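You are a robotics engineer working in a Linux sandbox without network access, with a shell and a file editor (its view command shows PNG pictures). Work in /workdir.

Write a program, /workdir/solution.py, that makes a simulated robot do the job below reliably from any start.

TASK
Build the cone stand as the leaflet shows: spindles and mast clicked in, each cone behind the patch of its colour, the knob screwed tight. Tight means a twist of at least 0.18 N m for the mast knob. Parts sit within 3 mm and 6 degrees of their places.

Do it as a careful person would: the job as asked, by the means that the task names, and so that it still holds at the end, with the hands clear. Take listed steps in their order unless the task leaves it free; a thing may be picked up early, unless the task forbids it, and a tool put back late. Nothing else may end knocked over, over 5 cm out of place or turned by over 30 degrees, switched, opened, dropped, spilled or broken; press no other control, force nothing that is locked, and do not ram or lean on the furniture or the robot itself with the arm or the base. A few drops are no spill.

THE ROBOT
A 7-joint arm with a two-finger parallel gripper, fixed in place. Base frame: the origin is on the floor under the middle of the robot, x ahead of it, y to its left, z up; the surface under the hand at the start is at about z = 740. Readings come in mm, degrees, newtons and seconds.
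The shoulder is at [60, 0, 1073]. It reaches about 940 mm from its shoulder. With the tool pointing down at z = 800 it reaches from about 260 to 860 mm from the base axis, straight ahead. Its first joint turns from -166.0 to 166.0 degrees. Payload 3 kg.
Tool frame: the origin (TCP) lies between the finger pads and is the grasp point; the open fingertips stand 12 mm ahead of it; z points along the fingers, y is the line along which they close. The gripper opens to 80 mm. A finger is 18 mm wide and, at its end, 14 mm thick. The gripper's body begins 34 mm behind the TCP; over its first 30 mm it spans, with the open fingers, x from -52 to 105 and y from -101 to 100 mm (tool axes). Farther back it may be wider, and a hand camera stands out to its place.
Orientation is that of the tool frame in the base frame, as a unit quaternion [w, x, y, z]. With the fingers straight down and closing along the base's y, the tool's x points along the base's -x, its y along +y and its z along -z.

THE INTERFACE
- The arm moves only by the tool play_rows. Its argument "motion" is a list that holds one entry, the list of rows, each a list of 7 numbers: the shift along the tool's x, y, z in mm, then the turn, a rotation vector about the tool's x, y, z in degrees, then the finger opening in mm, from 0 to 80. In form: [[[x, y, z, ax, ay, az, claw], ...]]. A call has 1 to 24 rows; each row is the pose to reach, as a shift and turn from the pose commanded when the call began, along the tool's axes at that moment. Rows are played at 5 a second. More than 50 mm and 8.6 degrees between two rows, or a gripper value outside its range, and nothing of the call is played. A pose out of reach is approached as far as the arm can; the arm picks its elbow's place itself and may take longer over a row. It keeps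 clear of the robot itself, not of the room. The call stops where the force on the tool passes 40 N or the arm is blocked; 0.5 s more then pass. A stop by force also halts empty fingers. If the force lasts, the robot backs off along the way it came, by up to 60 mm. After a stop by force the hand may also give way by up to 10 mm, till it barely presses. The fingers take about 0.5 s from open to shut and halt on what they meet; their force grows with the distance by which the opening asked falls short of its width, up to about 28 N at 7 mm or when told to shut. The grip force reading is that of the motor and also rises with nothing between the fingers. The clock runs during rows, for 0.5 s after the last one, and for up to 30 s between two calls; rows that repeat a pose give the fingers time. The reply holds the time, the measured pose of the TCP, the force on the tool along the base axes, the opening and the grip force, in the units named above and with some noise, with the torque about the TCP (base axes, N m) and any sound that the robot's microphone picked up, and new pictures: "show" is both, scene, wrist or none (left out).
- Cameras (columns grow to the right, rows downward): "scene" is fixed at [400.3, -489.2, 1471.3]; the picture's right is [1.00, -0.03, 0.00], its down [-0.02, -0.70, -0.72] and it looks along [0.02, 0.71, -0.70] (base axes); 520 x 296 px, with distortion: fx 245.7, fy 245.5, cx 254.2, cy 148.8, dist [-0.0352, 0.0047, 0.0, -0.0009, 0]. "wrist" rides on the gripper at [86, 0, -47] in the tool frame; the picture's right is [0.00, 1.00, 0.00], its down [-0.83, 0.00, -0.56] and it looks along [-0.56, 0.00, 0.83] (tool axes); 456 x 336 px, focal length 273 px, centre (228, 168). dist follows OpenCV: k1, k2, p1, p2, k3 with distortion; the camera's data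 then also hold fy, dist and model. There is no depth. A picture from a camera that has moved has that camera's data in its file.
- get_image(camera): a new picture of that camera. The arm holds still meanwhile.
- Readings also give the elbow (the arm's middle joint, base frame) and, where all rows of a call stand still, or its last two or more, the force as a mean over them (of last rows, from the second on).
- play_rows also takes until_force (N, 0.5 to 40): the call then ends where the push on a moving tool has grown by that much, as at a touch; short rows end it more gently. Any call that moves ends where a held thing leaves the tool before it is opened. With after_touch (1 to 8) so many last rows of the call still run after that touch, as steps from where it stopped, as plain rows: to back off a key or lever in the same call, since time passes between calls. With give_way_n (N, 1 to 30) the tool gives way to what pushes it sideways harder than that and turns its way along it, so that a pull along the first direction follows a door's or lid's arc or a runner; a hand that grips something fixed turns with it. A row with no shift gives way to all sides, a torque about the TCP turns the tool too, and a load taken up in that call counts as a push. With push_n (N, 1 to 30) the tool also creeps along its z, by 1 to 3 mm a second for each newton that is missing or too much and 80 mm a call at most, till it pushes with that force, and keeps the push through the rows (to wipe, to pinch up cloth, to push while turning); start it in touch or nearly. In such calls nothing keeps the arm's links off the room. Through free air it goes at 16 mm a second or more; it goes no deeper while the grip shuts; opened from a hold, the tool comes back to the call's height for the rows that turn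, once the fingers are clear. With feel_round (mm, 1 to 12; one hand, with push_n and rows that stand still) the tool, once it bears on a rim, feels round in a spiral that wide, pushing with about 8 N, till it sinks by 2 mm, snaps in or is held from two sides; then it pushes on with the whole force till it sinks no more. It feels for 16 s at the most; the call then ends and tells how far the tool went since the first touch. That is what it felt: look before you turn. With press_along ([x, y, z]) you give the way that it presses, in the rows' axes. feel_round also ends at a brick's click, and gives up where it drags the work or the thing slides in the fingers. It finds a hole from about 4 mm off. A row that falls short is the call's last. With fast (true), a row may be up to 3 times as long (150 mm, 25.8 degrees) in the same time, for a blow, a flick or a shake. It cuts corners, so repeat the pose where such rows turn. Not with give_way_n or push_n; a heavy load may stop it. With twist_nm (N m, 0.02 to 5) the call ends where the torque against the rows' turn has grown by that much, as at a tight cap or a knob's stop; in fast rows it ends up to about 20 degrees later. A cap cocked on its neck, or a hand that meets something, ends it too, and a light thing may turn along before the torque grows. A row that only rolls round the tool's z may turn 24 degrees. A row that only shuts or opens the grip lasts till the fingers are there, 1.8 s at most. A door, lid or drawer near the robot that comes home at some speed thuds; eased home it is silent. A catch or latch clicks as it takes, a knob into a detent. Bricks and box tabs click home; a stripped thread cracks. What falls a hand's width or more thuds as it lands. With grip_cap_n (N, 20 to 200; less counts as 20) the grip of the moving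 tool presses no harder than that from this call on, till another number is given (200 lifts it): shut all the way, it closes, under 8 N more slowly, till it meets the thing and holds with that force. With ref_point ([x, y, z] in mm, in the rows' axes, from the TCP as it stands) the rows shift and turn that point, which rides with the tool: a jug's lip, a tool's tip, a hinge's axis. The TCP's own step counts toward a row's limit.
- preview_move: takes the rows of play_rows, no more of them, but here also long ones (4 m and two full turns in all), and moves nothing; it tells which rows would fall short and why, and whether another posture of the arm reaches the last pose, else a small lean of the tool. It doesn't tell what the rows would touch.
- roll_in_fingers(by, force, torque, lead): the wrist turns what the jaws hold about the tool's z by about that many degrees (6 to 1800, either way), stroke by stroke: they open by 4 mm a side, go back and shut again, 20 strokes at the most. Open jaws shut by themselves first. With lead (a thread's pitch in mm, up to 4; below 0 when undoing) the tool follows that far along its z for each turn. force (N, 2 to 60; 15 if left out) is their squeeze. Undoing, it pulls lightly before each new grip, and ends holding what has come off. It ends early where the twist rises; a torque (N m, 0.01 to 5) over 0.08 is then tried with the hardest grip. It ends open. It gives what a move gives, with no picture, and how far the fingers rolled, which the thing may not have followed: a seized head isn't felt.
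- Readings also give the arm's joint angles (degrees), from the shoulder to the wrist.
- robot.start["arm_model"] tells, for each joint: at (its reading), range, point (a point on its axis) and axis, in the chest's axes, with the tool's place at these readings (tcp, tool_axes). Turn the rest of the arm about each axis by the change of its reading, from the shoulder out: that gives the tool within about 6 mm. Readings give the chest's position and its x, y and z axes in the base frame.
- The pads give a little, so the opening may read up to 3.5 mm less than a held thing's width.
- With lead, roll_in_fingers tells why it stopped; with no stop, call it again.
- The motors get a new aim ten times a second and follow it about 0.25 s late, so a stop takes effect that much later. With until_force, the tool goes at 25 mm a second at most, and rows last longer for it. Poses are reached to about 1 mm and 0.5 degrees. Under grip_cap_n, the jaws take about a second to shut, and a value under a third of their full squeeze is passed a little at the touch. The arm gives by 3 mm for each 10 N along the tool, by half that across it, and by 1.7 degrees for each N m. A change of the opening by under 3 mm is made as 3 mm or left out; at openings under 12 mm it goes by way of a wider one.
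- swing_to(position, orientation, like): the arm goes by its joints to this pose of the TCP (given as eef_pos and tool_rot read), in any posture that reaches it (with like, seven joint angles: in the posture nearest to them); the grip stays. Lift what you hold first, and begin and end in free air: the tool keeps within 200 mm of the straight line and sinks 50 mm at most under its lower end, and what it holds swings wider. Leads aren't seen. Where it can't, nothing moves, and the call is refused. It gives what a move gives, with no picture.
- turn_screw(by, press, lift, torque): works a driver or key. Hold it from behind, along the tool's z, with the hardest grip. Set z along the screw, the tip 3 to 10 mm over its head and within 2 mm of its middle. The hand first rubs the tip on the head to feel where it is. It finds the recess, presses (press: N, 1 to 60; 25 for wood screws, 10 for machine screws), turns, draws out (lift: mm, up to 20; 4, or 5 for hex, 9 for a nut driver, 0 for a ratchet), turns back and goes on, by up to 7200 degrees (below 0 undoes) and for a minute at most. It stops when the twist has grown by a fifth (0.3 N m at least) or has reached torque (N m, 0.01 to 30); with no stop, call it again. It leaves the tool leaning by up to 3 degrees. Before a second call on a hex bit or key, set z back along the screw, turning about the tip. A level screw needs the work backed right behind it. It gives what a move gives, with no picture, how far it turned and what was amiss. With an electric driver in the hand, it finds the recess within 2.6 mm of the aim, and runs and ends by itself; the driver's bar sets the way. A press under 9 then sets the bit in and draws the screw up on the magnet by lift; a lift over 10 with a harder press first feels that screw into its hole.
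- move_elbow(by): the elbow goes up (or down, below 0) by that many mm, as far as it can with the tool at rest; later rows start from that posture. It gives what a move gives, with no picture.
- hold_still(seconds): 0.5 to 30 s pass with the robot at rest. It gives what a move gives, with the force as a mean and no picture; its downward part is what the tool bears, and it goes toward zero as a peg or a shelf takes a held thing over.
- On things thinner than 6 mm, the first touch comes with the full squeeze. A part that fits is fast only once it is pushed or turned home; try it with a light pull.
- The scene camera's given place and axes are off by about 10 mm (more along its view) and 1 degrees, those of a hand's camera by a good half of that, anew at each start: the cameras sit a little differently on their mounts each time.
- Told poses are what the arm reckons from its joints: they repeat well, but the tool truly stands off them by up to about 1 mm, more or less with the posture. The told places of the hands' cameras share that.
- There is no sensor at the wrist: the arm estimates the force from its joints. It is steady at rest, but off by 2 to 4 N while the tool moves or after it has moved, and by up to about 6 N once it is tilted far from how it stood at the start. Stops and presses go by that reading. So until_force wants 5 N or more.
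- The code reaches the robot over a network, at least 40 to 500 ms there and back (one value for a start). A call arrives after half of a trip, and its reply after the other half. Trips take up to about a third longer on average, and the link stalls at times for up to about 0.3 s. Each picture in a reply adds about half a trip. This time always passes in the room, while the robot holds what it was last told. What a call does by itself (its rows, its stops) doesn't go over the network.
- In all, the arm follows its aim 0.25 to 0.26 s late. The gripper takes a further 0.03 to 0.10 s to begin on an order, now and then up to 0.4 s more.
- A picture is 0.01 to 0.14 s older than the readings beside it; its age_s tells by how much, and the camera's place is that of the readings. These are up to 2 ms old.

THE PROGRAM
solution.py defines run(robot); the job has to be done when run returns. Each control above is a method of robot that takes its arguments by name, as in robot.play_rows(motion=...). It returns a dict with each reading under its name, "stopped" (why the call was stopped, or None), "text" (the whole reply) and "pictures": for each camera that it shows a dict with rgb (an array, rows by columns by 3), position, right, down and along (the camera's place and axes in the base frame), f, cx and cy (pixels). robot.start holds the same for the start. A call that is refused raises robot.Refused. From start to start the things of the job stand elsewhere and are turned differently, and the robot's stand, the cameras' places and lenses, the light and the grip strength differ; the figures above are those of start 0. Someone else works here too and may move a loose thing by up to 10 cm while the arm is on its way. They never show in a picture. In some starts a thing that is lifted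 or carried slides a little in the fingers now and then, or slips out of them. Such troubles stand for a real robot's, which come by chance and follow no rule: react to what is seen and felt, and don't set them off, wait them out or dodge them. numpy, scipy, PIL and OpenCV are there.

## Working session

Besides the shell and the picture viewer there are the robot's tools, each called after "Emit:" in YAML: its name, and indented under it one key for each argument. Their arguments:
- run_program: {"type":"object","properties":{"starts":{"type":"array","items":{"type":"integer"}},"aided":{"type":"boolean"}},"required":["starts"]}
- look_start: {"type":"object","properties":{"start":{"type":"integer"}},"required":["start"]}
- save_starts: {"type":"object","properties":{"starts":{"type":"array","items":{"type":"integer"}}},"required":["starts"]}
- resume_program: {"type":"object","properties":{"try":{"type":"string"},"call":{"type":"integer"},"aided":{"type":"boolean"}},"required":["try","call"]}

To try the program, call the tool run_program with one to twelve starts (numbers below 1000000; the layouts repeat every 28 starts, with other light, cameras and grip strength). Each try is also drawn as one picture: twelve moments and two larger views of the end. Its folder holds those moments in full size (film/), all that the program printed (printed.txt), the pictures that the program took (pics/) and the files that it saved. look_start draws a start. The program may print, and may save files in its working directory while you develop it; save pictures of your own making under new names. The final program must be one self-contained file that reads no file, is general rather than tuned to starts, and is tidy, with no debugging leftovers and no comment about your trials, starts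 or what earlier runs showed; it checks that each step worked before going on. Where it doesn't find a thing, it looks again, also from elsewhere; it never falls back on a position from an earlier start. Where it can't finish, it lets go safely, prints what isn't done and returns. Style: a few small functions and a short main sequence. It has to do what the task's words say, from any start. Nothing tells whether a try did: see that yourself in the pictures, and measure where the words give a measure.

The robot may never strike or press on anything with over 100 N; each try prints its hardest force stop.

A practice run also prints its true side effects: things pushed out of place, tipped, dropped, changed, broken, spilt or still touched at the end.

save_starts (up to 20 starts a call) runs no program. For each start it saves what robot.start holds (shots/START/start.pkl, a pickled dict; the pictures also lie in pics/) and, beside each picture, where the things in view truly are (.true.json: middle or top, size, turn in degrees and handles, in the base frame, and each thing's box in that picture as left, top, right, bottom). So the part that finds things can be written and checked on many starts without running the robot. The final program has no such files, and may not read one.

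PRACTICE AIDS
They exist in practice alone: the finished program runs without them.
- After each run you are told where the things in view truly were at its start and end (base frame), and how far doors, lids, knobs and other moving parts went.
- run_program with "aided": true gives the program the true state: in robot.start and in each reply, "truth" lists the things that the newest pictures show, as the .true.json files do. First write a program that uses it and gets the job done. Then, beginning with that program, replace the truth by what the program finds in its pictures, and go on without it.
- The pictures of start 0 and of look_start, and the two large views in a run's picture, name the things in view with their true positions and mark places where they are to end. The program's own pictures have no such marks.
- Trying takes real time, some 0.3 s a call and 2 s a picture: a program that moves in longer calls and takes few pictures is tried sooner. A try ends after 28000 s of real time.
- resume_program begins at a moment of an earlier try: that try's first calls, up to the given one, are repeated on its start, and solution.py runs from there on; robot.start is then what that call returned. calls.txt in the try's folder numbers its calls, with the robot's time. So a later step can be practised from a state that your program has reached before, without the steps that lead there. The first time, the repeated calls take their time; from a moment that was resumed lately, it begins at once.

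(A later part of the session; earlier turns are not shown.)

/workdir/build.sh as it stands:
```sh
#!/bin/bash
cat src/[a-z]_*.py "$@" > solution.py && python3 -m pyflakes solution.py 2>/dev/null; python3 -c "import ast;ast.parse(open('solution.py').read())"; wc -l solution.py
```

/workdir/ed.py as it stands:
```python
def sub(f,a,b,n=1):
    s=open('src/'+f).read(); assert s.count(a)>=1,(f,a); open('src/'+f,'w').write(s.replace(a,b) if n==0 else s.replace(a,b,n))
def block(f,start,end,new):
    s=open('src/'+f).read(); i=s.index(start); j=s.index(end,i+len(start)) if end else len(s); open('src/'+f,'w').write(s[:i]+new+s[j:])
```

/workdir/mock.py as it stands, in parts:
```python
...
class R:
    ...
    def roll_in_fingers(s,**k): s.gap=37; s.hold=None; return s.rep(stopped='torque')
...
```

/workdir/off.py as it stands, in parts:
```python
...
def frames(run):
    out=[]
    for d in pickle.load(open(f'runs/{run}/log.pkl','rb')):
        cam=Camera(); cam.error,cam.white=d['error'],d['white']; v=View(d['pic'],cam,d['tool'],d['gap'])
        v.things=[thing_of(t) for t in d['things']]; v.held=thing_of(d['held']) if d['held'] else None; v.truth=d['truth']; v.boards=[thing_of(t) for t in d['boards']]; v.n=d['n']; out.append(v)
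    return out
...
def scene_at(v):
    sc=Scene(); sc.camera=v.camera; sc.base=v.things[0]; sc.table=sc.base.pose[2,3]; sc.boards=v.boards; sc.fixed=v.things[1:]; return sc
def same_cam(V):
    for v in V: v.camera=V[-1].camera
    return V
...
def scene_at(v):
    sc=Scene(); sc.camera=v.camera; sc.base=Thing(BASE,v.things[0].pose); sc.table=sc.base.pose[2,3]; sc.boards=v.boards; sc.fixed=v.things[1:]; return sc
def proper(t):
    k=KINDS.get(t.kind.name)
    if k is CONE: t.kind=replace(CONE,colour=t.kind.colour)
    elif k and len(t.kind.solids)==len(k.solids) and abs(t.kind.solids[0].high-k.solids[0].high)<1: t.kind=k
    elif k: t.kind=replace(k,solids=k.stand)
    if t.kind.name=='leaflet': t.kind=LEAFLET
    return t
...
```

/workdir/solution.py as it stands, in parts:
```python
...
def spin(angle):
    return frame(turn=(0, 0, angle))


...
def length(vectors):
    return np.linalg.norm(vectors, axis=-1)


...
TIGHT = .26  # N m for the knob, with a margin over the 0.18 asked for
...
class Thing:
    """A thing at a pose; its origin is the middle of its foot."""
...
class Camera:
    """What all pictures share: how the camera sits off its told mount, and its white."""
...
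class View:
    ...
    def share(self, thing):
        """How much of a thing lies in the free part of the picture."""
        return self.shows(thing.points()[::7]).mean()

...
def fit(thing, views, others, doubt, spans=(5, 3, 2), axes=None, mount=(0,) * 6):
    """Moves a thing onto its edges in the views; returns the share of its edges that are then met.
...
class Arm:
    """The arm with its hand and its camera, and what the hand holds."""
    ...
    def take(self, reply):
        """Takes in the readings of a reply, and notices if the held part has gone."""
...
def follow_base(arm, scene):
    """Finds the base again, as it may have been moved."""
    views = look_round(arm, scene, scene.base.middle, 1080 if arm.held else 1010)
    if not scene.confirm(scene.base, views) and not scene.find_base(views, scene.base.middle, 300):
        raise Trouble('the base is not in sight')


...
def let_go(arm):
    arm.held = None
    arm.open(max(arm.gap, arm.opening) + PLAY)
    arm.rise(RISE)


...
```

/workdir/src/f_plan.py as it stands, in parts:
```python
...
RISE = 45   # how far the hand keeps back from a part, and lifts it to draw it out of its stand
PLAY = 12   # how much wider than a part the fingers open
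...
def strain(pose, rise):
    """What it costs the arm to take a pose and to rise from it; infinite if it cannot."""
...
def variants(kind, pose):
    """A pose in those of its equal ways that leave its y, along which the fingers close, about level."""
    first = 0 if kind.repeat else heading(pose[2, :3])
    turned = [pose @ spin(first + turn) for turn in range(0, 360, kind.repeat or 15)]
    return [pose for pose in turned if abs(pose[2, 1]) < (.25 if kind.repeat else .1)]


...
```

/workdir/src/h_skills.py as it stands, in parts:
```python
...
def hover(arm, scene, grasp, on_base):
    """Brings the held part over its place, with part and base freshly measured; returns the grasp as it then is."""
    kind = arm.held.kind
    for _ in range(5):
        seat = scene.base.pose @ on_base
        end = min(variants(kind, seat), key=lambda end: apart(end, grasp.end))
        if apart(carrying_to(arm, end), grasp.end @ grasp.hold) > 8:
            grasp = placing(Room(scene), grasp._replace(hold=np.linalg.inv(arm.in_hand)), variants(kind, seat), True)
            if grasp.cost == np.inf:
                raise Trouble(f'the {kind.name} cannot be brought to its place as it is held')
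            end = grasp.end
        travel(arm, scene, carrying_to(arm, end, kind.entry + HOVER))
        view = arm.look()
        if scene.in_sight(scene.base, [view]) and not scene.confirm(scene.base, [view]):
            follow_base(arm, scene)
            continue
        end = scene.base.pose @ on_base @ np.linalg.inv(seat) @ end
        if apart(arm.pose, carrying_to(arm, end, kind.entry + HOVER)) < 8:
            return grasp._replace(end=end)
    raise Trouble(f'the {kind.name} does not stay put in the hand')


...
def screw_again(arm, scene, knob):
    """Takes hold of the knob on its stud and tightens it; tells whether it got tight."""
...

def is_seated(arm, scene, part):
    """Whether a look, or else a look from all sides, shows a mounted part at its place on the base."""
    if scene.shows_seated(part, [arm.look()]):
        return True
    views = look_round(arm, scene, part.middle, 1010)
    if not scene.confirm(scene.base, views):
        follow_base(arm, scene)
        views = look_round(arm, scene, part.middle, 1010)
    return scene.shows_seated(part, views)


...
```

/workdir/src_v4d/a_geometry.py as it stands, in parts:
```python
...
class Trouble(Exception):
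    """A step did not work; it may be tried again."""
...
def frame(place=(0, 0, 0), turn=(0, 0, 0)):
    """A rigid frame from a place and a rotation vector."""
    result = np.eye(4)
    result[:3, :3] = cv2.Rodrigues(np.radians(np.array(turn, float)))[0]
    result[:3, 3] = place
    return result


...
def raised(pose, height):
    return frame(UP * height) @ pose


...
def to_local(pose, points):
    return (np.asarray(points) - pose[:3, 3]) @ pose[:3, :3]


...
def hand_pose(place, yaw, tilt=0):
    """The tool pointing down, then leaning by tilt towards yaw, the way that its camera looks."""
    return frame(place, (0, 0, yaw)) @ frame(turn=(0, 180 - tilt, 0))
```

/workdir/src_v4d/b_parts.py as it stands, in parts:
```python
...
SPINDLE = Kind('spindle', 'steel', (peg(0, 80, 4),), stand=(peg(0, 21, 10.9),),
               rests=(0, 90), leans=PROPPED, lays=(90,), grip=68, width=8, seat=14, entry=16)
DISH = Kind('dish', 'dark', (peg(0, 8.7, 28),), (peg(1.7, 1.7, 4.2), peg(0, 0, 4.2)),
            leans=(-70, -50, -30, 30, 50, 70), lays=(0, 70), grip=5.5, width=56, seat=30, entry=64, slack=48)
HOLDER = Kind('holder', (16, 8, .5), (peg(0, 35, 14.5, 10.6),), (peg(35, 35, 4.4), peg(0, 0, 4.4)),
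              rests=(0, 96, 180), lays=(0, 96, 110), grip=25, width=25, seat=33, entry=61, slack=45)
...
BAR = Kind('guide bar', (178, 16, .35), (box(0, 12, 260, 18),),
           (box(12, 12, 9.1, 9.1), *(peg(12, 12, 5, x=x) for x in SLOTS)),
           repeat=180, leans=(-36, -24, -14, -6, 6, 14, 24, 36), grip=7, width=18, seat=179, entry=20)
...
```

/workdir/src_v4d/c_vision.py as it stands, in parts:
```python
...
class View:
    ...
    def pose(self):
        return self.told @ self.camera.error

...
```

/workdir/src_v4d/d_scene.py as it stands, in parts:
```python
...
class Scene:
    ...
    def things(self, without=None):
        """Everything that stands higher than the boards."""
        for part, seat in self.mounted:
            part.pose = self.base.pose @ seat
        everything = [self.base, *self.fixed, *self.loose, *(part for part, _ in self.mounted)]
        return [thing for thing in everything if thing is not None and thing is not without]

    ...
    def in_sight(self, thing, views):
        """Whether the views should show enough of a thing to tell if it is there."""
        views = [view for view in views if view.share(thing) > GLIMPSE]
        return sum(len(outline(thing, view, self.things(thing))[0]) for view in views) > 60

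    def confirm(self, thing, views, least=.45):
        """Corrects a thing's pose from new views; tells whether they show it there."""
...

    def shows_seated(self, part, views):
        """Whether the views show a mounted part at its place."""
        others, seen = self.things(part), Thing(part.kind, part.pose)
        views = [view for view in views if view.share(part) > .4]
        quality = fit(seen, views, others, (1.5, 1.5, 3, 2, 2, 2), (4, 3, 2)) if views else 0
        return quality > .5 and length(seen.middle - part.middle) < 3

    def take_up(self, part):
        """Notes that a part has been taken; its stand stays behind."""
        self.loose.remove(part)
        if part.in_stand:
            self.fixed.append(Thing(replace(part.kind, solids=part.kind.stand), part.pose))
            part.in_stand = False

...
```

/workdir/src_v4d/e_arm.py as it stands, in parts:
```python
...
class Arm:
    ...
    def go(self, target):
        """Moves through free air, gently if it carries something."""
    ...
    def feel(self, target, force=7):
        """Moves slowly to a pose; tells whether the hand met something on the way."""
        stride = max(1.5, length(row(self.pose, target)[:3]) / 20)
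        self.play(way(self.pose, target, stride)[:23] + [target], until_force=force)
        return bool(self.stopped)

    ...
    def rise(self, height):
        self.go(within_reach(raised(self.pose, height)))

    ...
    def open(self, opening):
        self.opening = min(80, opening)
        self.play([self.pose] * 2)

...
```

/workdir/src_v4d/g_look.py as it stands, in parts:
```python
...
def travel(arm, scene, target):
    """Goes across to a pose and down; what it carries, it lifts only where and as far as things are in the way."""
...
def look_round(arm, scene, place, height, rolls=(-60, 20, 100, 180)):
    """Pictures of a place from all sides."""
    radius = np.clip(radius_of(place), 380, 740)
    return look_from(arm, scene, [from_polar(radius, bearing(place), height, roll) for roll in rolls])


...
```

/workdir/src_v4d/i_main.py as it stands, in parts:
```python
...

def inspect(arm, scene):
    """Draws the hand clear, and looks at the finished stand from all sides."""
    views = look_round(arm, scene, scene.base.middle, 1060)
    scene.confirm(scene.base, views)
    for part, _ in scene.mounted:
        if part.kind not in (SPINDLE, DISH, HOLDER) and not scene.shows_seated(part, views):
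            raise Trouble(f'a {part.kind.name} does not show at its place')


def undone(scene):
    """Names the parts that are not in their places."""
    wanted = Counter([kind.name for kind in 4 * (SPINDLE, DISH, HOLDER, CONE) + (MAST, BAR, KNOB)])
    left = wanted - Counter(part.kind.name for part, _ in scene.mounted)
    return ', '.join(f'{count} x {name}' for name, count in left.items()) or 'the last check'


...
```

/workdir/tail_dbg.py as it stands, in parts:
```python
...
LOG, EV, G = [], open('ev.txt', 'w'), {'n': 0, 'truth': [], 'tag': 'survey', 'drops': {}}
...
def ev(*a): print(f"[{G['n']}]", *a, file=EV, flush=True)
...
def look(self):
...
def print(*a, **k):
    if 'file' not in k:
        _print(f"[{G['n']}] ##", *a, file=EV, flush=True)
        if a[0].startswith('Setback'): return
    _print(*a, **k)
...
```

```bash
cd /workdir; cp solution.py solution_v4d.py; cat > tail_x.py <<'P'
def run(robot):
    arm = Arm(robot, Camera()); arm.opening = 0
    def show(tag):
        r = arm.reply; T = robot.get_image(camera='wrist').get('truth', []) + robot.get_image(camera='scene').get('truth', [])
        b = {x['name'][:9]: (x['centre'], x['yaw'], x['tilt']) for x in T if x['name'] in ('thread guide bar', 'square mast', 'mast knob')}
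        print(tag, r['eef_pos'], 'F', r['wrist_force'], r['finger_gap'], str(r['stopped'])[:30], b)
    show('start')
    for _ in range(5):
        arm.take(robot.roll_in_fingers(by=1080, force=15, torque=TIGHT, lead=1)); show('roll')
        if arm.stopped: break
    arm.opening = 41; let_go(arm); show('let go')
P
./build.sh tail_x.py
```

```text
1853 solution.py
```

Emit:
resume_program:
  try: "038_start231"
  call: 598
  aided: true

```text
start 231: the program ran to its end; ended at 1495 s after 15 calls; force stops 0; side effects: none; picture: runs/039_start231/film.png
truly, at the start (base frame, mm): cone stand base middle [775.0, 323.0, 760.0], turned 34.0 degrees; cone dish middle [305.0, 540.0, 752.0], turned 124.0 degrees; cone holder middle [495.0, 348.0, 757.0], turned 161.0 degrees; overlock cone middle [845.0, 196.0, 798.0], turned -12.0 degrees; cone dish middle [407.0, 414.0, 752.0], turned -45.0 degrees; cone holder middle [475.0, 586.0, 765.0], turned -45.0 degrees; overlock cone middle [788.0, 124.0, 798.0], turned -45.0 degrees; cone dish middle [397.0, 581.0, 752.0], turned -140.0 degrees; cone holder middle [426.0, 641.0, 765.0], turned -88.0 degrees; overlock cone middle [923.0, 131.0, 798.0], turned -45.0 degrees; cone dish middle [511.0, 449.0, 752.0], turned 128.0 degrees; cone holder middle [561.0, 525.0, 765.0], turned -35.0 degrees; overlock cone middle [852.0, 60.0, 798.0], turned -45.0 degrees; thread guide bar middle [937.0, 39.0, 754.0], turned 45.0 degrees; spindle middle [521.0, 632.0, 788.0], turned -45.0 degrees; spindle middle [561.0, 592.0, 788.0], turned -45.0 degrees
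truly, at the end (base frame, mm): cone stand base middle [741.0, 307.0, 760.0], turned 33.0 degrees; cone dish middle [642.0, 242.0, 774.0], turned 12.0 degrees; overlock cone middle [641.0, 242.0, 823.0], turned 11.0 degrees; cone dish middle [780.0, 333.0, 774.0], turned -133.0 degrees; overlock cone middle [700.0, 279.0, 823.0], turned -31.0 degrees; cone dish middle [700.0, 280.0, 774.0], turned -142.0 degrees; overlock cone middle [780.0, 333.0, 823.0], turned -25.0 degrees; cone dish middle [840.0, 371.0, 774.0], turned -175.0 degrees; overlock cone middle [839.0, 371.0, 823.0], turned -88.0 degrees; thread guide bar middle [741.0, 307.0, 925.0], turned 33.0 degrees; square mast middle [741.0, 307.0, 846.0], turned -146.0 degrees; mast knob middle [741.0, 307.0, 942.0], turned -60.0 degrees; cone board middle [873.0, 103.0, 758.0], turned -45.0 degrees; spindle board middle [453.0, 524.0, 755.0], turned -45.0 degrees
start [739.7, 306.5, 956.1] F [0.5, 0.9, -0.1] 28.9 stopped in row 6: the force on {'thread gu': ([740.0, 307.0, 925.0], 33.0, 0), 'square ma': ([740.0, 307.0, 846.0], -146.0, 0), 'mast knob': ([740.0, 307.0, 948.0], -63.0, 0)}
roll [740.1, 306.5, 953.4] F [-2.2, 2.0, 1.8] 44.9 None {'thread gu': ([741.0, 306.0, 925.0], 33.0, 0), 'square ma': ([741.0, 307.0, 846.0], -146.0, 0), 'mast knob': ([741.0, 307.0, 945.0], -5.0, 0)}
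roll [740.1, 306.8, 950.8] F [-0.7, 0.9, 0.3] 45.2 None {'thread gu': ([741.0, 307.0, 925.0], 33.0, 0), 'square ma': ([741.0, 307.0, 846.0], -146.0, 0), 'mast knob': ([741.0, 307.0, 942.0], 177.0, 0)}
roll [740.2, 306.2, 950.1] F [-1.6, 1.5, 2.3] 45.6 the twist at the wrist rose to {'thread gu': ([741.0, 307.0, 925.0], 33.0, 0), 'square ma': ([741.0, 307.0, 846.0], -146.0, 0), 'mast knob': ([741.0, 307.0, 942.0], -60.0, 0)}
let go [740.4, 306.0, 995.3] F [-1.2, 1.9, 1.2] 57.8 None {'thread gu': ([741.0, 307.0, 925.0], 33.0, 0), 'square ma': ([741.0, 307.0, 846.0], -146.0, 0), 'mast knob': ([741.0, 307.0, 942.0], -60.0, 0)}
```

```bash
cd /workdir; cat > tail_x.py <<'P'
def run(robot):
    arm = Arm(robot, Camera())
    def show(tag):
        r = arm.reply; T = robot.get_image(camera='wrist').get('truth', []) + robot.get_image(camera='scene').get('truth', [])
        b = {x['name'][:9]: (x['centre'], x['yaw'], x['tilt']) for x in T if x['name'] in ('thread guide bar', 'square mast', 'cone stand base')}
        print(tag, to_local(B, arm.pose[:3, 3]).round(1), 'F', r['wrist_force'], str(r['stopped'])[:12], b)
    B = frame((740.3, 306.7, 0), (0, 0, 33.4))
    arm.open(45); arm.rise(40)
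    p = B @ hand_pose((-110, 0, 934), 0); arm.open(30); arm.go(raised(p, 55)); arm.go(raised(p, 20)); arm.feel(p); show('round')
    for side in (1, -1):
        for y in (12, 16, 20, 24):
            stop = arm.feel(B @ hand_pose((-110, side * y, 934), 0), 5); show(side * y)
            if stop: break
        arm.go(p); show('back')
    arm.rise(50)
P
./build.sh tail_x.py
```

```text
1857 solution.py
```

Emit:
resume_program:
  try: "038_start231"
  call: 598
  aided: true

```text
start 231: the program ran to its end; ended at 1367 s after 36 calls; force stops 0; side effects: none; picture: runs/040_start231/film.png
truly, at the start (base frame, mm): cone stand base middle [775.0, 323.0, 760.0], turned 34.0 degrees; cone dish middle [305.0, 540.0, 752.0], turned 124.0 degrees; cone holder middle [495.0, 348.0, 757.0], turned 161.0 degrees; overlock cone middle [845.0, 196.0, 798.0], turned -12.0 degrees; cone dish middle [407.0, 414.0, 752.0], turned -45.0 degrees; cone holder middle [475.0, 586.0, 765.0], turned -45.0 degrees; overlock cone middle [788.0, 124.0, 798.0], turned -45.0 degrees; cone dish middle [397.0, 581.0, 752.0], turned -140.0 degrees; cone holder middle [426.0, 641.0, 765.0], turned -88.0 degrees; overlock cone middle [923.0, 131.0, 798.0], turned -45.0 degrees; cone dish middle [511.0, 449.0, 752.0], turned 128.0 degrees; cone holder middle [561.0, 525.0, 765.0], turned -35.0 degrees; overlock cone middle [852.0, 60.0, 798.0], turned -45.0 degrees; thread guide bar middle [937.0, 39.0, 754.0], turned 45.0 degrees; spindle middle [521.0, 632.0, 788.0], turned -45.0 degrees; spindle middle [561.0, 592.0, 788.0], turned -45.0 degrees
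truly, at the end (base frame, mm): cone stand base middle [740.0, 307.0, 760.0], turned 33.0 degrees; cone dish middle [642.0, 242.0, 774.0], turned 12.0 degrees; overlock cone middle [641.0, 242.0, 823.0], turned 11.0 degrees; cone dish middle [780.0, 333.0, 774.0], turned -133.0 degrees; overlock cone middle [700.0, 279.0, 823.0], turned -31.0 degrees; cone dish middle [700.0, 280.0, 774.0], turned -142.0 degrees; overlock cone middle [780.0, 333.0, 823.0], turned -25.0 degrees; overlock cone middle [839.0, 372.0, 823.0], turned -88.0 degrees; thread guide bar middle [740.0, 307.0, 925.0], turned 36.0 degrees; square mast middle [740.0, 307.0, 846.0], turned -146.0 degrees; cone board middle [873.0, 103.0, 758.0], turned -45.0 degrees; spindle board middle [453.0, 524.0, 755.0], turned -45.0 degrees
truly, parts that move: pink gift box right side turns from 90 (shut) to 0 (open) degrees: 0 at the start, 0 to 0 on the way, 0 at the end
round [-1.093e+02 -6.000e-01  9.343e+02] F [-2.6, 2.9, 2.6] None {'cone stan': ([740.0, 307.0, 760.0], 33.0, 0), 'thread gu': ([741.0, 307.0, 925.0], 33.0, 0), 'square ma': ([740.0, 307.0, 846.0], -146.0, 0)}
12 [-110.8   12.4  933.7] F [-2.4, 3.2, 2.3] None {'cone stan': ([740.0, 307.0, 760.0], 33.0, 0), 'thread gu': ([741.0, 307.0, 925.0], 29.0, 0), 'square ma': ([740.0, 307.0, 846.0], -146.0, 0)}
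16 [-109.4   15.8  933.6] F [-3.0, 2.2, 1.8] None {'cone stan': ([740.0, 307.0, 760.0], 33.0, 0), 'thread gu': ([740.0, 307.0, 925.0], 28.0, 0), 'square ma': ([740.0, 307.0, 846.0], -146.0, 0)}
20 [-110.8   17.2  934.4] F [-1.9, 0.7, 2.4] stopped in r {'cone stan': ([740.0, 307.0, 760.0], 33.0, 0), 'thread gu': ([740.0, 307.0, 925.0], 27.0, 0), 'square ma': ([740.0, 307.0, 846.0], -147.0, 0)}
back [-1.095e+02  2.000e-01  9.343e+02] F [-2.0, 1.3, 2.6] None {'cone stan': ([740.0, 307.0, 760.0], 33.0, 0), 'thread gu': ([741.0, 307.0, 925.0], 31.0, 0), 'square ma': ([740.0, 307.0, 846.0], -146.0, 0)}
-12 [-109.9  -12.   933.4] F [-2.5, 1.5, 1.4] None {'cone stan': ([740.0, 307.0, 760.0], 33.0, 0), 'thread gu': ([741.0, 306.0, 925.0], 37.0, 0)}
-16 [-110.8  -16.2  934.6] F [-2.9, 0.4, 1.9] None {'cone stan': ([740.0, 307.0, 760.0], 33.0, 0), 'thread gu': ([740.0, 307.0, 925.0], 39.0, 0)}
-20 [-109.6  -17.3  933.5] F [-6.4, 2.6, 4.5] None {'cone stan': ([740.0, 307.0, 760.0], 33.0, 0), 'thread gu': ([741.0, 306.0, 925.0], 40.0, 0)}
-24 [-109.7  -17.5  933.5] F [-3.9, 5.7, 1.6] stopped in r {'cone stan': ([740.0, 307.0, 760.0], 33.0, 0), 'thread gu': ([741.0, 306.0, 925.0], 40.0, 0)}
back [-109.6   -2.1  934.3] F [0.3, 1.6, 0.3] None {'cone stan': ([740.0, 307.0, 760.0], 33.0, 0), 'thread gu': ([740.0, 307.0, 925.0], 36.0, 0)}
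```

```bash
cd /workdir; grep -n "^class Thing" -B1 -A8 src/b_parts.py; python3 - <<'P'
from ed import *
sub('h_skills.py','def is_seated(arm, scene, part):','''def straighten(arm, scene, bar):
    """Turns the guide bar back along the base, within its play on the mast, by closing the fingers round one end."""
    poses = [pose @ hand_pose((x, 0, BAR.grip), 0) for pose in variants(BAR, bar.pose) for x in (-100, 100)]
    pose, arm.opening = min(poses, key=lambda pose: strain(pose, RISE)), BAR.width + 3 * PLAY
    travel(arm, scene, raised(pose, RISE))
    if not arm.feel(pose):
        arm.open(0)
    let_go(arm)


def is_seated(arm, scene, part):''')
block('i_main.py','def inspect(arm, scene):','def undone(scene):','''def misplaced(arm, scene):
    """Draws the hand clear and looks from all sides; returns the outer parts that do not show at their places."""
    views = look_round(arm, scene, scene.base.middle, 1060)
    scene.confirm(scene.base, views)
    return [part for part, _ in scene.mounted
            if part.kind not in (SPINDLE, DISH, HOLDER) and not scene.shows_seated(part, views)]


def inspect(arm, scene):
    """Checks the finished stand; if the guide bar has swung aside, it is set straight and the knob tightened again."""
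    (bar, _), (knob, _) = scene.mounted[-2:]
    wrong = misplaced(arm, scene)
    if bar in wrong:
        straighten(arm, scene, bar)
        if not screw_again(arm, scene, knob):
            raise Trouble('the knob does not get tight')
        wrong = misplaced(arm, scene)
    if wrong:
        raise Trouble(f'a {wrong[0].kind.name} does not show at its place')


''')
P
cat > tail_bar.py <<'P'
_work_off = work_off
def work_off(arm, scene, step):
    kind = step[0][0]; _work_off(arm, scene, step)
    if kind is BAR:
        bar = scene.mounted[-1][0]
        poses = [pose @ hand_pose((x, 0, BAR.grip), 0) for pose in variants(BAR, bar.pose) for x in (-100, 100)]
        pose, arm.opening = min(poses, key=lambda pose: strain(pose, RISE)), 30
        travel(arm, scene, raised(pose, RISE)); arm.feel(pose)
        y = G['rng'].choice((-16, 16)); arm.feel(pose @ frame((0, y, 0)), 5); arm.open(60); arm.rise(RISE); arm.look()
        ev('RIG ##', y, [(x['name'][:9], x['yaw']) for x in G['truth'] if x['name'] in ('thread guide bar', 'cone stand base')])
_misplaced = misplaced
def misplaced(arm, scene):
    w = _misplaced(arm, scene); ev('MISPLACED ##', [p.kind.name for p in w], [(x['name'][:9], x['yaw']) for x in G['truth'] if x['name'] in ('thread guide bar', 'cone stand base', 'mast knob')]); return w
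P
OMP_NUM_THREADS=1 python3 mock2.py 0 | tail -2; ./build.sh tail_dbg.py tail_bar.py; awk 'length>120' src/*.py
```

```text
145-
146:class Thing:
147-    """A thing at a pose; its origin is the middle of its foot."""
148-
149-    def __init__(self, kind, pose, in_stand=False):
150-        self.kind, self.pose, self.in_stand = kind, pose, in_stand
151-
152-    @property
153-    def solids(self):
154-        return self.kind.solids + (self.kind.stand if self.in_stand else ())
The cone stand is built.
0 400 calls 816 s sim 22 s cpu
1973 solution.py
```

Emit:
run_program:
  starts: [91,96,97,99]
  aided: true

```text
start 91: the program ran to its end; ended at 1956 s after 916 calls; force stops 0; side effects: none; picture: runs/041_start91/film.png
truly, at the start (base frame, mm): cone stand base middle [775.0, 322.0, 760.0], turned 34.0 degrees; cone dish middle [305.0, 540.0, 752.0], turned 124.0 degrees; cone holder middle [495.0, 348.0, 757.0], turned 161.0 degrees; overlock cone middle [845.0, 196.0, 798.0], turned -12.0 degrees; cone dish middle [407.0, 414.0, 752.0], turned -45.0 degrees; cone holder middle [475.0, 585.0, 765.0], turned -45.0 degrees; overlock cone middle [788.0, 124.0, 798.0], turned -45.0 degrees; cone dish middle [397.0, 581.0, 752.0], turned -140.0 degrees; cone holder middle [426.0, 641.0, 765.0], turned -88.0 degrees; overlock cone middle [923.0, 131.0, 798.0], turned -45.0 degrees; cone dish middle [511.0, 449.0, 752.0], turned 128.0 degrees; cone holder middle [561.0, 525.0, 765.0], turned -35.0 degrees; overlock cone middle [852.0, 60.0, 798.0], turned -45.0 degrees; thread guide bar middle [937.0, 39.0, 754.0], turned 45.0 degrees; spindle middle [482.0, 671.0, 788.0], turned -45.0 degrees; spindle middle [521.0, 631.0, 788.0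], turned -45.0 degrees
truly, at the end (base frame, mm): cone stand base middle [740.0, 303.0, 760.0], turned 33.0 degrees; cone dish middle [641.0, 238.0, 774.0], turned 51.0 degrees; overlock cone middle [640.0, 237.0, 823.0], turned 49.0 degrees; cone dish middle [780.0, 329.0, 774.0], turned -114.0 degrees; overlock cone middle [699.0, 276.0, 823.0], turned -37.0 degrees; cone dish middle [700.0, 277.0, 774.0], turned -133.0 degrees; overlock cone middle [780.0, 328.0, 823.0], turned -53.0 degrees; overlock cone middle [839.0, 367.0, 823.0], turned -73.0 degrees; thread guide bar middle [740.0, 303.0, 925.0], turned 29.0 degrees; square mast middle [740.0, 303.0, 846.0], turned -147.0 degrees; mast knob middle [740.0, 303.0, 942.0], turned -75.0 degrees; cone board middle [873.0, 103.0, 758.0], turned -45.0 degrees
Stopped: a guide bar does not show at its place. Not done: the last check.

start 96: the program ran to its end; ended at 1319 s after 574 calls; force stops 0; side effects: none; picture: runs/041_start96/film.png
truly, at the start (base frame, mm): cone stand base middle [573.0, 140.0, 760.0], turned 91.0 degrees; cone dish middle [255.0, 329.0, 752.0], turned -53.0 degrees; cone holder middle [403.0, 260.0, 765.0], turned 22.0 degrees; overlock cone middle [775.0, 42.0, 798.0], turned -47.0 degrees; cone dish middle [324.0, 276.0, 752.0], turned -51.0 degrees; cone holder middle [398.0, 425.0, 765.0], turned 51.0 degrees; overlock cone middle [701.0, -26.0, 798.0], turned -47.0 degrees; cone dish middle [317.0, 424.0, 752.0], turned -155.0 degrees; cone holder middle [442.0, 378.0, 765.0], turned 122.0 degrees; overlock cone middle [836.0, -24.0, 798.0], turned -47.0 degrees; cone dish middle [393.0, 331.0, 752.0], turned -51.0 degrees; cone holder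 middle [481.0, 353.0, 765.0], turned -51.0 degrees; overlock cone middle [762.0, -92.0, 798.0], turned -47.0 degrees; thread guide bar middle [846.0, -116.0, 754.0], turned 43.0 degrees; spindle middle [425.0, 524.0, 788.0], turned -51.0 degrees; spindle middle [460.0, 481.0, 788.0], turned -51.0 degrees
truly, at the end (base frame, mm): cone stand base middle [572.0, 140.0, 760.0], turned 91.0 degrees; cone dish middle [573.0, 92.0, 774.0], turned -91.0 degrees; overlock cone middle [574.0, 22.0, 823.0], turned -41.0 degrees; cone dish middle [572.0, 187.0, 774.0], turned -97.0 degrees; overlock cone middle [574.0, 91.0, 823.0], turned -31.0 degrees; cone dish middle [574.0, 22.0, 774.0], turned 148.0 degrees; overlock cone middle [572.0, 189.0, 823.0], turned -53.0 degrees; cone dish middle [572.0, 258.0, 774.0], turned -68.0 degrees; overlock cone middle [572.0, 258.0, 823.0], turned -6.0 degrees; thread guide bar middle [573.0, 140.0, 925.0], turned 88.0 degrees; square mast middle [572.0, 140.0, 846.0], turned -89.0 degrees; mast knob middle [572.0, 140.0, 942.0], turned -2.0 degrees
Stopped: a guide bar does not show at its place. Not done: the last check.

start 97: the program ran to its end; ended at 4619 s after 1907 calls; force stops 0; side effects: none; picture: runs/041_start97/film.png
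truly, at the start (base frame, mm): cone stand base middle [667.0, 243.0, 760.0], turned -39.0 degrees; cone dish middle [245.0, 325.0, 752.0], turned -75.0 degrees; cone holder middle [355.0, 485.0, 765.0], turned -41.0 degrees; overlock cone middle [788.0, 53.0, 798.0], turned -45.0 degrees; cone dish middle [356.0, 199.0, 752.0], turned 77.0 degrees; cone holder middle [387.0, 458.0, 765.0], turned -40.0 degrees; overlock cone middle [718.0, -18.0, 798.0], turned -45.0 degrees; cone dish middle [320.0, 384.0, 752.0], turned -85.0 degrees; cone holder middle [440.0, 412.0, 765.0], turned -41.0 degrees; overlock cone middle [837.0, -14.0, 798.0], turned 71.0 degrees; cone dish middle [411.0, 347.0, 752.0], turned 11.0 degrees; cone holder middle [508.0, 388.0, 765.0], turned -67.0 degrees; overlock cone middle [781.0, -81.0, 798.0], turned -45.0 degrees; thread guide bar middle [866.0, -102.0, 754.0], turned 45.0 degrees; spindle middle [483.0, 461.0, 788.0], turned -41.0 degrees; spindle middle [525.0, 425.0, 788.0], turned -41.0 degrees
truly, at the end (base frame, mm): cone stand base middle [667.0, 243.0, 760.0], turned -39.0 degrees; cone dish middle [576.0, 317.0, 774.0], turned -103.0 degrees; overlock cone middle [575.0, 318.0, 823.0], turned -91.0 degrees; overlock cone middle [630.0, 272.0, 823.0], turned -24.0 degrees; cone dish middle [630.0, 273.0, 774.0], turned -75.0 degrees; thread guide bar middle [667.0, 243.0, 925.0], turned 135.0 degrees; square mast middle [667.0, 243.0, 846.0], turned -39.0 degrees; mast knob middle [686.0, -112.0, 758.0], turned 40.0 degrees; cone board middle [803.0, -39.0, 758.0], turned -45.0 degrees
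Stopped: too many setbacks. Not done: 1 x knob.

start 99: the program ran to its end; ended at 1231 s after 579 calls; force stops 0; side effects: none; picture: runs/041_start99/film.png
truly, at the start (base frame, mm): cone stand base middle [655.0, 90.0, 760.0], turned -137.0 degrees; cone dish middle [274.0, 317.0, 752.0], turned -126.0 degrees; cone holder middle [360.0, 427.0, 765.0], turned -141.0 degrees; overlock cone middle [816.0, 8.0, 798.0], turned -41.0 degrees; cone dish middle [322.0, 225.0, 752.0], turned -108.0 degrees; cone holder middle [410.0, 445.0, 765.0], turned -153.0 degrees; overlock cone middle [750.0, -67.0, 798.0], turned -41.0 degrees; cone dish middle [369.0, 356.0, 752.0], turned 109.0 degrees; cone holder middle [463.0, 375.0, 765.0], turned -107.0 degrees; overlock cone middle [883.0, -51.0, 798.0], turned -41.0 degrees; cone dish middle [463.0, 269.0, 752.0], turned -10.0 degrees; cone holder middle [519.0, 312.0, 765.0], turned -52.0 degrees; overlock cone middle [818.0, -126.0, 798.0], turned -41.0 degrees; thread guide bar middle [904.0, -142.0, 754.0], turned 49.0 degrees; spindle middle [537.0, 396.0, 788.0], turned -52.0 degrees; spindle middle [571.0, 352.0, 788.0], turned -52.0 degrees
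truly, at the end (base frame, mm): cone stand base middle [655.0, 90.0, 760.0], turned -137.0 degrees; cone dish middle [569.0, 9.0, 774.0], turned -172.0 degrees; overlock cone middle [741.0, 171.0, 823.0], turned -22.0 degrees; cone dish middle [690.0, 123.0, 774.0], turned -135.0 degrees; overlock cone middle [691.0, 123.0, 823.0], turned -26.0 degrees; cone dish middle [620.0, 57.0, 774.0], turned 73.0 degrees; cone holder middle [690.0, 123.0, 790.0], turned -141.0 degrees; overlock cone middle [619.0, 57.0, 823.0], turned -39.0 degrees; overlock cone middle [571.0, 10.0, 823.0], turned -40.0 degrees; thread guide bar middle [655.0, 90.0, 925.0], turned 41.0 degrees; square mast middle [655.0, 90.0, 846.0], turned -47.0 degrees; mast knob middle [655.0, 90.0, 942.0], turned -35.0 degrees; cone board middle [836.0, -83.0, 758.0], turned -41.0 degrees
The cone stand is built.
```

```bash
cd /workdir; for r in 91 96 99; do echo == $r; sed -n '/RIG ##/,$p' runs/041_start$r/ev.txt | grep -v "cone #\|  hand\|elbow\|mast #" | sed 's/  */ /g' | cut -c1-150 | head -32; done; echo == 97; sed -n '/RIG ##/,$p' runs/041_start97/ev.txt | grep -v "elbow" | sed 's/  */ /g' | cut -c1-150 | head -50
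```

```text
== 91
[844] RIG ## -16 [('cone stan', 33.0), ('thread gu', 39.0)]
[844] KNOB t=1652.9 at[768.1 39.6 757.5] T0>0 c0.2 lean0/0 r709/50>744/9 s629/661 d0 tw0 q3=-0.3
[847] confirm knob #102 q0.84 [ 0. 0.1 -0. ] [-0. -0. -0.] true[0.8 0.3 0.5] T0
[852] gap 28.9
[867] confirm base #103 q0.67 [0.2 0. 0. ] [0. 0. 0.] true[0.6 1.1 0.2] T0
[872] stopped in row 6: touch; the commanded pose now lies on the [738.8, 303.3, 956.3] F [-0.8, 0.1, 1.4] gap 28.3
[872] in True [-0.3 0.7 5.4] [-0.8, 0.1, 1.4]
[875] the twist at the wrist rose to the torque asked for [739.3, 303.0, 950.5] F [-1.2, -1.2, 0.3] gap 44.7
[878] shows_seated knob #104 q0.82 [ 0. 0.1 -1.1] [ 0. -0.2 0. ] true[0.6 1. 1.3] T0
[888] confirm base #108 q0.86 [-0. 0. 0.1] [ 0. 0. -0.] true[0.7 1.1 0.1] T0
[888] shows_seated guide bar #108 q0.28 [-0. 0. 0.1] [0.4 0.4 0.1] true[ 0.7 1.1 -0.2] T0
[888] shows_seated knob #108 q0.87 [-0.1 0.3 -1.5] [-0.1 -0. 0. ] true[0.8 0.8 1.6] T0
[888] MISPLACED ## ['guide bar'] [('cone stan', 33.0), ('thread gu', 29.0), ('mast knob', -74.0)]
[900] the twist at the wrist rose to the torque asked for [739.2, 303.2, 953.5] F [-0.6, -1.9, 0.0] gap 44.7
[903] shows_seated knob #109 q0.77 [-0.1 -0.2 -1.7] [-0.2 -0.2 -0. ] true[0.8 0.3 1.8] T0
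[915] confirm base #113 q0.84 [ 0. -0.6 0.1] [0. 0. 0.2] true[0.7 0.7 0. ] T0
[915] shows_seated guide bar #113 q0.29 [ 0.4 -0.4 -0.4] [-0.8 -0.3 0. ] true[0.2 1.1 0.3] T0
[915] shows_seated knob #113 q0.87 [-0. 0.5 -1.8] [0.1 0.2 0. ] true[0.7 0.3 1.8] T0
[915] MISPLACED ## ['guide bar'] [('cone stan', 33.0), ('thread gu', 29.0), ('mast knob', -75.0)]
[915] ## Stopped: a guide bar does not show at its place. Not done: the last check.
[917] end 1956.1 59
== 96
[505] RIG ## -16 [('cone stan', 91.0), ('thread gu', 85.0)]
[505] KNOB t=1019.8 at[ 678.3 -108.8 758.2] T0>0 c2.5 lean0/0 r628/51>532/75 s549/452 d0 tw0 q3=5.0
[508] confirm knob #78 q0.77 [-0.4 -0.4 -0. ] [ 0. -0. 0.] true[ 0.1 0.2 -0.1] T0
[513] gap 29.2
[526] confirm base #79 q0.86 [ 0. -0.1 -0. ] [ 0. 0. -0.] true[ 0. 0.8 -0.2] T0
[532] stopped in row 6: touch; the commanded pose now lies on the [572.7, 139.2, 956.1] F [-0.5, 0.5, 0.1] gap 29.2
[532] in True [-0.3 -0.1 4.9] [-0.5, 0.5, 0.1]
[535] the twist at the wrist rose to the torque asked for [572.3, 138.7, 951.0] F [0.9, 0.3, 0.7] gap 45.7
[538] shows_seated knob #80 q0.82 [-0.3 0.2 -1.6] [ 0.5 0.1 -0. ] true[0.3 0.6 1.3] T0
[548] confirm base #84 q0.78 [-0.1 0.2 0. ] [0. 0. 0.] true[ 0.1 0.6 -0.2] T0
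[548] shows_seated guide bar #84 q0.32 [ 0.4 -0.1 -0.3] [-0.1 -0.3 -0.7] true[-0.3 -0.4 -0.1] T0
[548] shows_seated knob #84 q0.87 [-0.2 -0.1 -1.8] [-0.3 -0. -0. ] true[0.3 0.7 1.5] T0
[548] MISPLACED ## ['guide bar'] [('cone stan', 90.0), ('thread gu', 88.0), ('mast knob', -1.0)]
[559] the twist at the wrist rose to the torque asked for [572.0, 139.4, 952.8] F [1.8, 0.7, 1.0] gap 45.6
[562] shows_seated knob #85 q0.82 [-0.5 -0.1 -1.3] [ 0.2 -0.1 -0. ] true[-0.4 0.7 1.1] T0
[573] confirm base #89 q0.80 [-0. -0. 0.] [0. 0. 0.1] true[-0.8 0.6 -0.3] T0
[573] shows_seated guide bar #89 q0.33 [ 0.3 -0. -0.4] [ 0. -0.6 -0.6] true[-0.2 0.6 -0.1] T0
[573] shows_seated knob #89 q0.89 [-0.1 -0. -1.8] [-0.1 0.1 -0. ] true[-0.7 0.6 1.5] T0
[573] MISPLACED ## ['guide bar'] [('cone stan', 91.0), ('thread gu', 88.0), ('mast knob', -2.0)]
[573] ## Stopped: a guide bar does not show at its place. Not done: the last check.
[575] end 1319.3 44
== 99
[534] RIG ## -16 [('cone stan', -137.0), ('thread gu', 50.0)]
[534] KNOB t=1004.0 at[ 736.1 -152. 757.9] T0>0 c0.1 lean0/0 r693/52>602/34 s613/522 d0 tw0 q3=-8.5
[537] confirm knob #82 q0.85 [-0.3 -0.6 -0. ] [0. 0. 0.] 
[544] gap 28.8
[557] confirm base #83 q0.85 [-0.3 0.1 -0. ] [0. 0. 0.2] true[-0.6 0.8 -0.3] T0
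[563] stopped in row 7: touch; the commanded pose now lies on the [654.5, 88.6, 955.7] F [0.6, -0.2, -0.5] gap 28.5
[563] in True [-0.7 -0.3 4.7] [0.6, -0.2, -0.5]
[566] the twist at the wrist rose to the torque asked for [655.3, 89.2, 948.7] F [0.2, 0.1, -0.7] gap 44.7
[569] shows_seated knob #84 q0.84 [-0.4 -0.1 -1.2] [0. 0.6 0. ] 
[580] confirm base #88 q0.77 [-0.1 0.4 -0. ] [0. 0. 0.] true[-0.5 0.4 -0.3] T0
[580] shows_seated guide bar #88 q0.65 [-0. -0.2 -0.3] [ 0.1 -0.3 -1.8] true[-0.5 0.6 -0.2] T0
[580] shows_seated knob #88 q0.88 [-0.1 -0.2 -1.3] [-0.2 0.2 -0. ] 
[580] MISPLACED ## [] [('cone stan', -137.0), ('thread gu', 41.0)]
[580] ## The cone stand is built.
[580] end 1230.5 45
== 97
[520] RIG ## -16 [('cone stan', -39.0), ('thread gu', 135.0)]
[520] KNOB t=1018.0 at[ 682.6 -108.3 758. ] T0>0 c0.4 lean0/0 r632/51>654/119 s553/572 d0 tw0 q3=9.6
[523] confirm knob #76 q0.80 [-0.3 0.1 -0. ] [-0. -0. 0.] true[-0.3 0.2 -0. ] T0
[526] gap 29.0
[539] hand #77 q0.63/0.63 n1 [ 0. 0. 0. -0. 0. 0.] gap 29.0 true[ 0.4 -0.4 0.3] T0
[539] confirm base #77 q0.35 [-0.1 -0.6 -0. ] [ 0. 0. -0.1] true[ 0.2 1.2 -0.3] T0
[543] hand #78 q0.68/0.68 n1 [ 0. 0. 0. -0. 0. 0.] gap 29.0 true[ 0.7 -0. 0.2] T0
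[545] hand #79 q0.60/0.60 n1 [ 0. 0. 0. -0. 0. 0.] gap 29.0 true[0.8 0.3 0.5] T0
[548] hand #80 q0.68/0.68 n1 [ 0. 0. 0. -0. 0. 0.] gap 29.0 true[0. 0.1 0.7] T0
[550] hand #81 q0.60/0.60 n1 [ 0. 0. 0. -0. 0. 0.] gap 29.0 true[0.1 0.1 1. ] T0
[550] confirm base #81 q0.86 [-0.1 -0.1 -0. ] [ 0. 0. -0.] true[ 0.2 0.7 -0.3] T0
[553] hand #82 q0.69/0.69 n1 [ 0. 0. 0. -0. 0. 0.] gap 29.0 true[-0.5 -0.3 0.4] T0
[553] confirm base #82 q0.38 [-0.2 0.1 0. ] [ 0. 0. -0.1] true[ 0.4 0.6 -0.3] T0
[557] hand #83 q0.65/0.65 n1 [ 0. 0. 0. -0. 0. 0.] gap 29.0 true[ 0.6 -0.3 0.6] T0
[560] hand #84 q0.65/0.65 n1 [ 0. 0. 0. -0. 0. 0.] gap 29.0 true[0.3 0.4 0.6] T0
[562] hand #85 q0.68/0.68 n1 [ 0. 0. 0. -0. 0. 0.] gap 29.0 true[ 0.3 -0.1 0.8] T0
[564] hand #86 q0.60/0.60 n1 [ 0. 0. 0. -0. 0. 0.] gap 29.0 true[-0.4 0.1 -0. ] T0
[564] confirm base #86 q0.86 [0.1 0.1 0. ] [ 0. 0. -0.] true[ 0.1 0.6 -0.3] T0
[567] hand #87 q0.66/0.66 n1 [ 0. 0. 0. -0. 0. 0.] gap 29.0 true[-0.2 0.6 0.2] T0
[567] confirm base #87 q0.32 [-0.1 -0.2 -0. ] [ 0. 0. -0.1] true[ 0.1 0.8 -0.2] T0
[571] hand #88 q0.66/0.66 n1 [ 0. 0. 0. -0. 0. 0.] gap 29.0 true[0.1 0.1 0.1] T0
[575] hand #89 q0.65/0.65 n1 [ 0. 0. 0. -0. 0. 0.] gap 29.0 true[-0.1 0. 0.7] T0
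[577] hand #90 q0.69/0.69 n1 [ 0. 0. 0. -0. 0. 0.] gap 29.0 true[0.3 0.2 0.7] T0
[579] hand #91 q0.66/0.66 n1 [ 0. 0. 0. -0. 0. 0.] gap 29.0 true[-0.3 -0.2 0.5] T0
[579] confirm base #91 q0.85 [-0.2 -0.2 -0. ] [0. 0. 0.] true[ 0.3 0.8 -0.2] T0
[582] hand #92 q0.63/0.63 n1 [ 0. 0. 0. -0. 0. 0.] gap 29.0 true[ 0.1 -0.3 0.4] T0
[582] confirm base #92 q0.34 [ 0.4 -0.3 -0. ] [ 0. 0. -0.1] true[-0.1 1. -0.2] T0
[586] hand #93 q0.65/0.65 n1 [ 0. 0. 0. -0. 0. 0.] gap 29.0 true[ 0.1 -0.3 0.4] T0
[590] hand #94 q0.69/0.69 n1 [ 0. 0. 0. -0. 0. 0.] gap 29.0 true[0.9 0.3 0.7] T0
[592] hand #95 q0.68/0.68 n1 [ 0. 0. 0. -0. 0. 0.] gap 29.0 true[ 0. -0.2 0.7] T0
[594] hand #96 q0.69/0.69 n1 [ 0. 0. 0. -0. 0. 0.] gap 29.0 true[-0.3 -0.7 0.1] T0
[594] confirm base #96 q0.88 [0.1 0.2 0. ] [ 0. 0. -0.1] true[ 0.2 0.6 -0.3] T0
[597] hand #97 q0.63/0.63 n1 [ 0. 0. 0. -0. 0. 0.] gap 29.0 true[-0.3 -0.3 0.6] T0
[597] confirm base #97 q0.33 [ 0. -0.4 -0. ] [ 0. 0. -0.1] true[ 0.1 1. -0.3] T0
[601] hand #98 q0.62/0.62 n1 [ 0. 0. 0. -0. 0. 0.] gap 29.0 true[-0.1 -0.6 0.1] T0
[603] hand #99 q0.69/0.69 n1 [ 0. 0. 0. -0. 0. 0.] gap 29.0 true[ 0.1 -0.2 0.4] T0
[606] hand #100 q0.68/0.68 n1 [ 0. 0. 0. -0. 0. 0.] gap 29.0 true[0.2 0.7 0.6] T0
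[608] hand #101 q0.62/0.62 n1 [ 0. 0. 0. -0. 0. 0.] gap 29.0 true[0. 0.2 0.3] T0
[608] confirm base #101 q0.86 [-0.1 0. -0. ] [0. 0. 0.1] true[ 0.2 0.6 -0.2] T0
[608] ## Setback: the knob does not stay put in the hand.
[612] hand #102 q0.62/0.62 n1 [ 0. 0. 0. -0. 0. 0.] gap 29.0 true[ 0. -0.1 0.6] T0
[626] confirm base #106 q0.68 [-0.1 -0.1 -0. ] [ 0. 0. -0.] true[ 0.4 0.7 -0.2] T0
[626] KNOB t=1293.2 at[ 682.2 -107.9 758. ] T0>0 c0.5 lean0/0 r632/6>653/119 s552/572 d0 tw0 q3=-5.7
[630] confirm knob #107 q0.89 [ 0.2 -0.2 -0. ] [-0. -0. 0.] true[-0.4 0.1 0.1] T0
[636] gap 28.7
[649] hand #108 q0.71/0.71 n1 [ 0. 0. 0. 0. 0. -0.] gap 28.7 true[ 1. -0.7 0.8] T0
[649] confirm base #108 q0.43 [0.2 0.2 0. ] [ 0. 0. -0.1] true[ 0.2 0.4 -0.2] T0
[653] hand #109 q0.68/0.68 n1 [ 0. 0. 0. 0. 0. -0.] gap 28.3 true[-0.8 -0.2 0.4] T0
[656] hand #110 q0.65/0.65 n1 [ 0. 0. 0. 0. 0. -0.] gap 28.3 true[-0.5 -0.9 0.3] T0
[658] hand #111 q0.69/0.69 n1 [ 0. 0. 0. 0. 0. -0.] gap 28.3 true[ 0. -0.6 0.5] T1
```

```bash
cd /workdir; rm -rf src; cp -r src_v4d src; python3 - <<'P'
from ed import *
block('d_scene.py','    def shows_seated(self, part, views):','    def take_up(self, part):','''    def shows_seated(self, part, views):
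        """Whether the views show a mounted part at its place; the guide bar has a few degrees of play on the mast."""
        others, views = self.things(part), [view for view in views if view.share(part) > .4]
        for turn in (0, -2, 2, -4, 4) if part.kind is BAR else (0,):
            seen = Thing(part.kind, part.pose @ spin(turn))
            quality = fit(seen, views, others, (1.5, 1.5, 3, 2, 2, 2), (4, 3, 2)) if views else 0
            if quality > .5 and length(seen.middle - part.middle) < 3:
                return True
        return False

''')
sub('h_skills.py','''    kind = arm.held.kind
    for _ in range(5):
        seat =''','''    kind, followed = arm.held.kind, False
    for _ in range(5):
        seat =''')
sub('h_skills.py','''        if scene.in_sight(scene.base, [view]) and not scene.confirm(scene.base, [view]):
            follow_base(arm, scene)
            continue''','''        if scene.in_sight(scene.base, [view]) and not scene.confirm(scene.base, [view]) and not followed:
            follow_base(arm, scene)
            followed = True
            continue''')
P
cat > t92.py <<'P'
from off import *
import off
for run,k in (('041_start91',108),('041_start96',84),('041_start99',88)):
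    V=same_cam(frames(run)[k-3:k+1]); v=V[-1]; sc=scene_at(v); sc.fixed=[proper(t) for t in v.things[1:]]
    bar=[t for t in sc.fixed if t.kind is BAR][0]; P=bar.pose
    out=[]
    for extra in (0,3,5,8,-12,90):
        bar.pose=P@spin(extra); out.append((extra,sc.shows_seated(bar,V)))
    bar.pose=raised(P,-6); out.append(('6 mm high',sc.shows_seated(bar,V)))
    print(run,out)
P
OMP_NUM_THREADS=1 python3 t92.py; OMP_NUM_THREADS=1 python3 mock2.py 0 | tail -2; ./build.sh; awk 'length>120' src/*.py; rm -rf src_v4f; cp -r src src_v4f; cp solution.py solution_v4f.py; diff solution_v4d.py solution.py | grep -c '^[<>]'
```

```text
041_start91 [(0, True), (3, False), (5, False), (8, False), (-12, False), (90, False), ('6 mm high', False)]
041_start96 [(0, True), (3, True), (5, False), (8, False), (-12, False), (90, False), ('6 mm high', False)]
041_start99 [(0, True), (3, True), (5, False), (8, False), (-12, False), (90, False), ('6 mm high', False)]
The cone stand is built.
0 400 calls 816 s sim 23 s cpu
1846 solution.py
18
```

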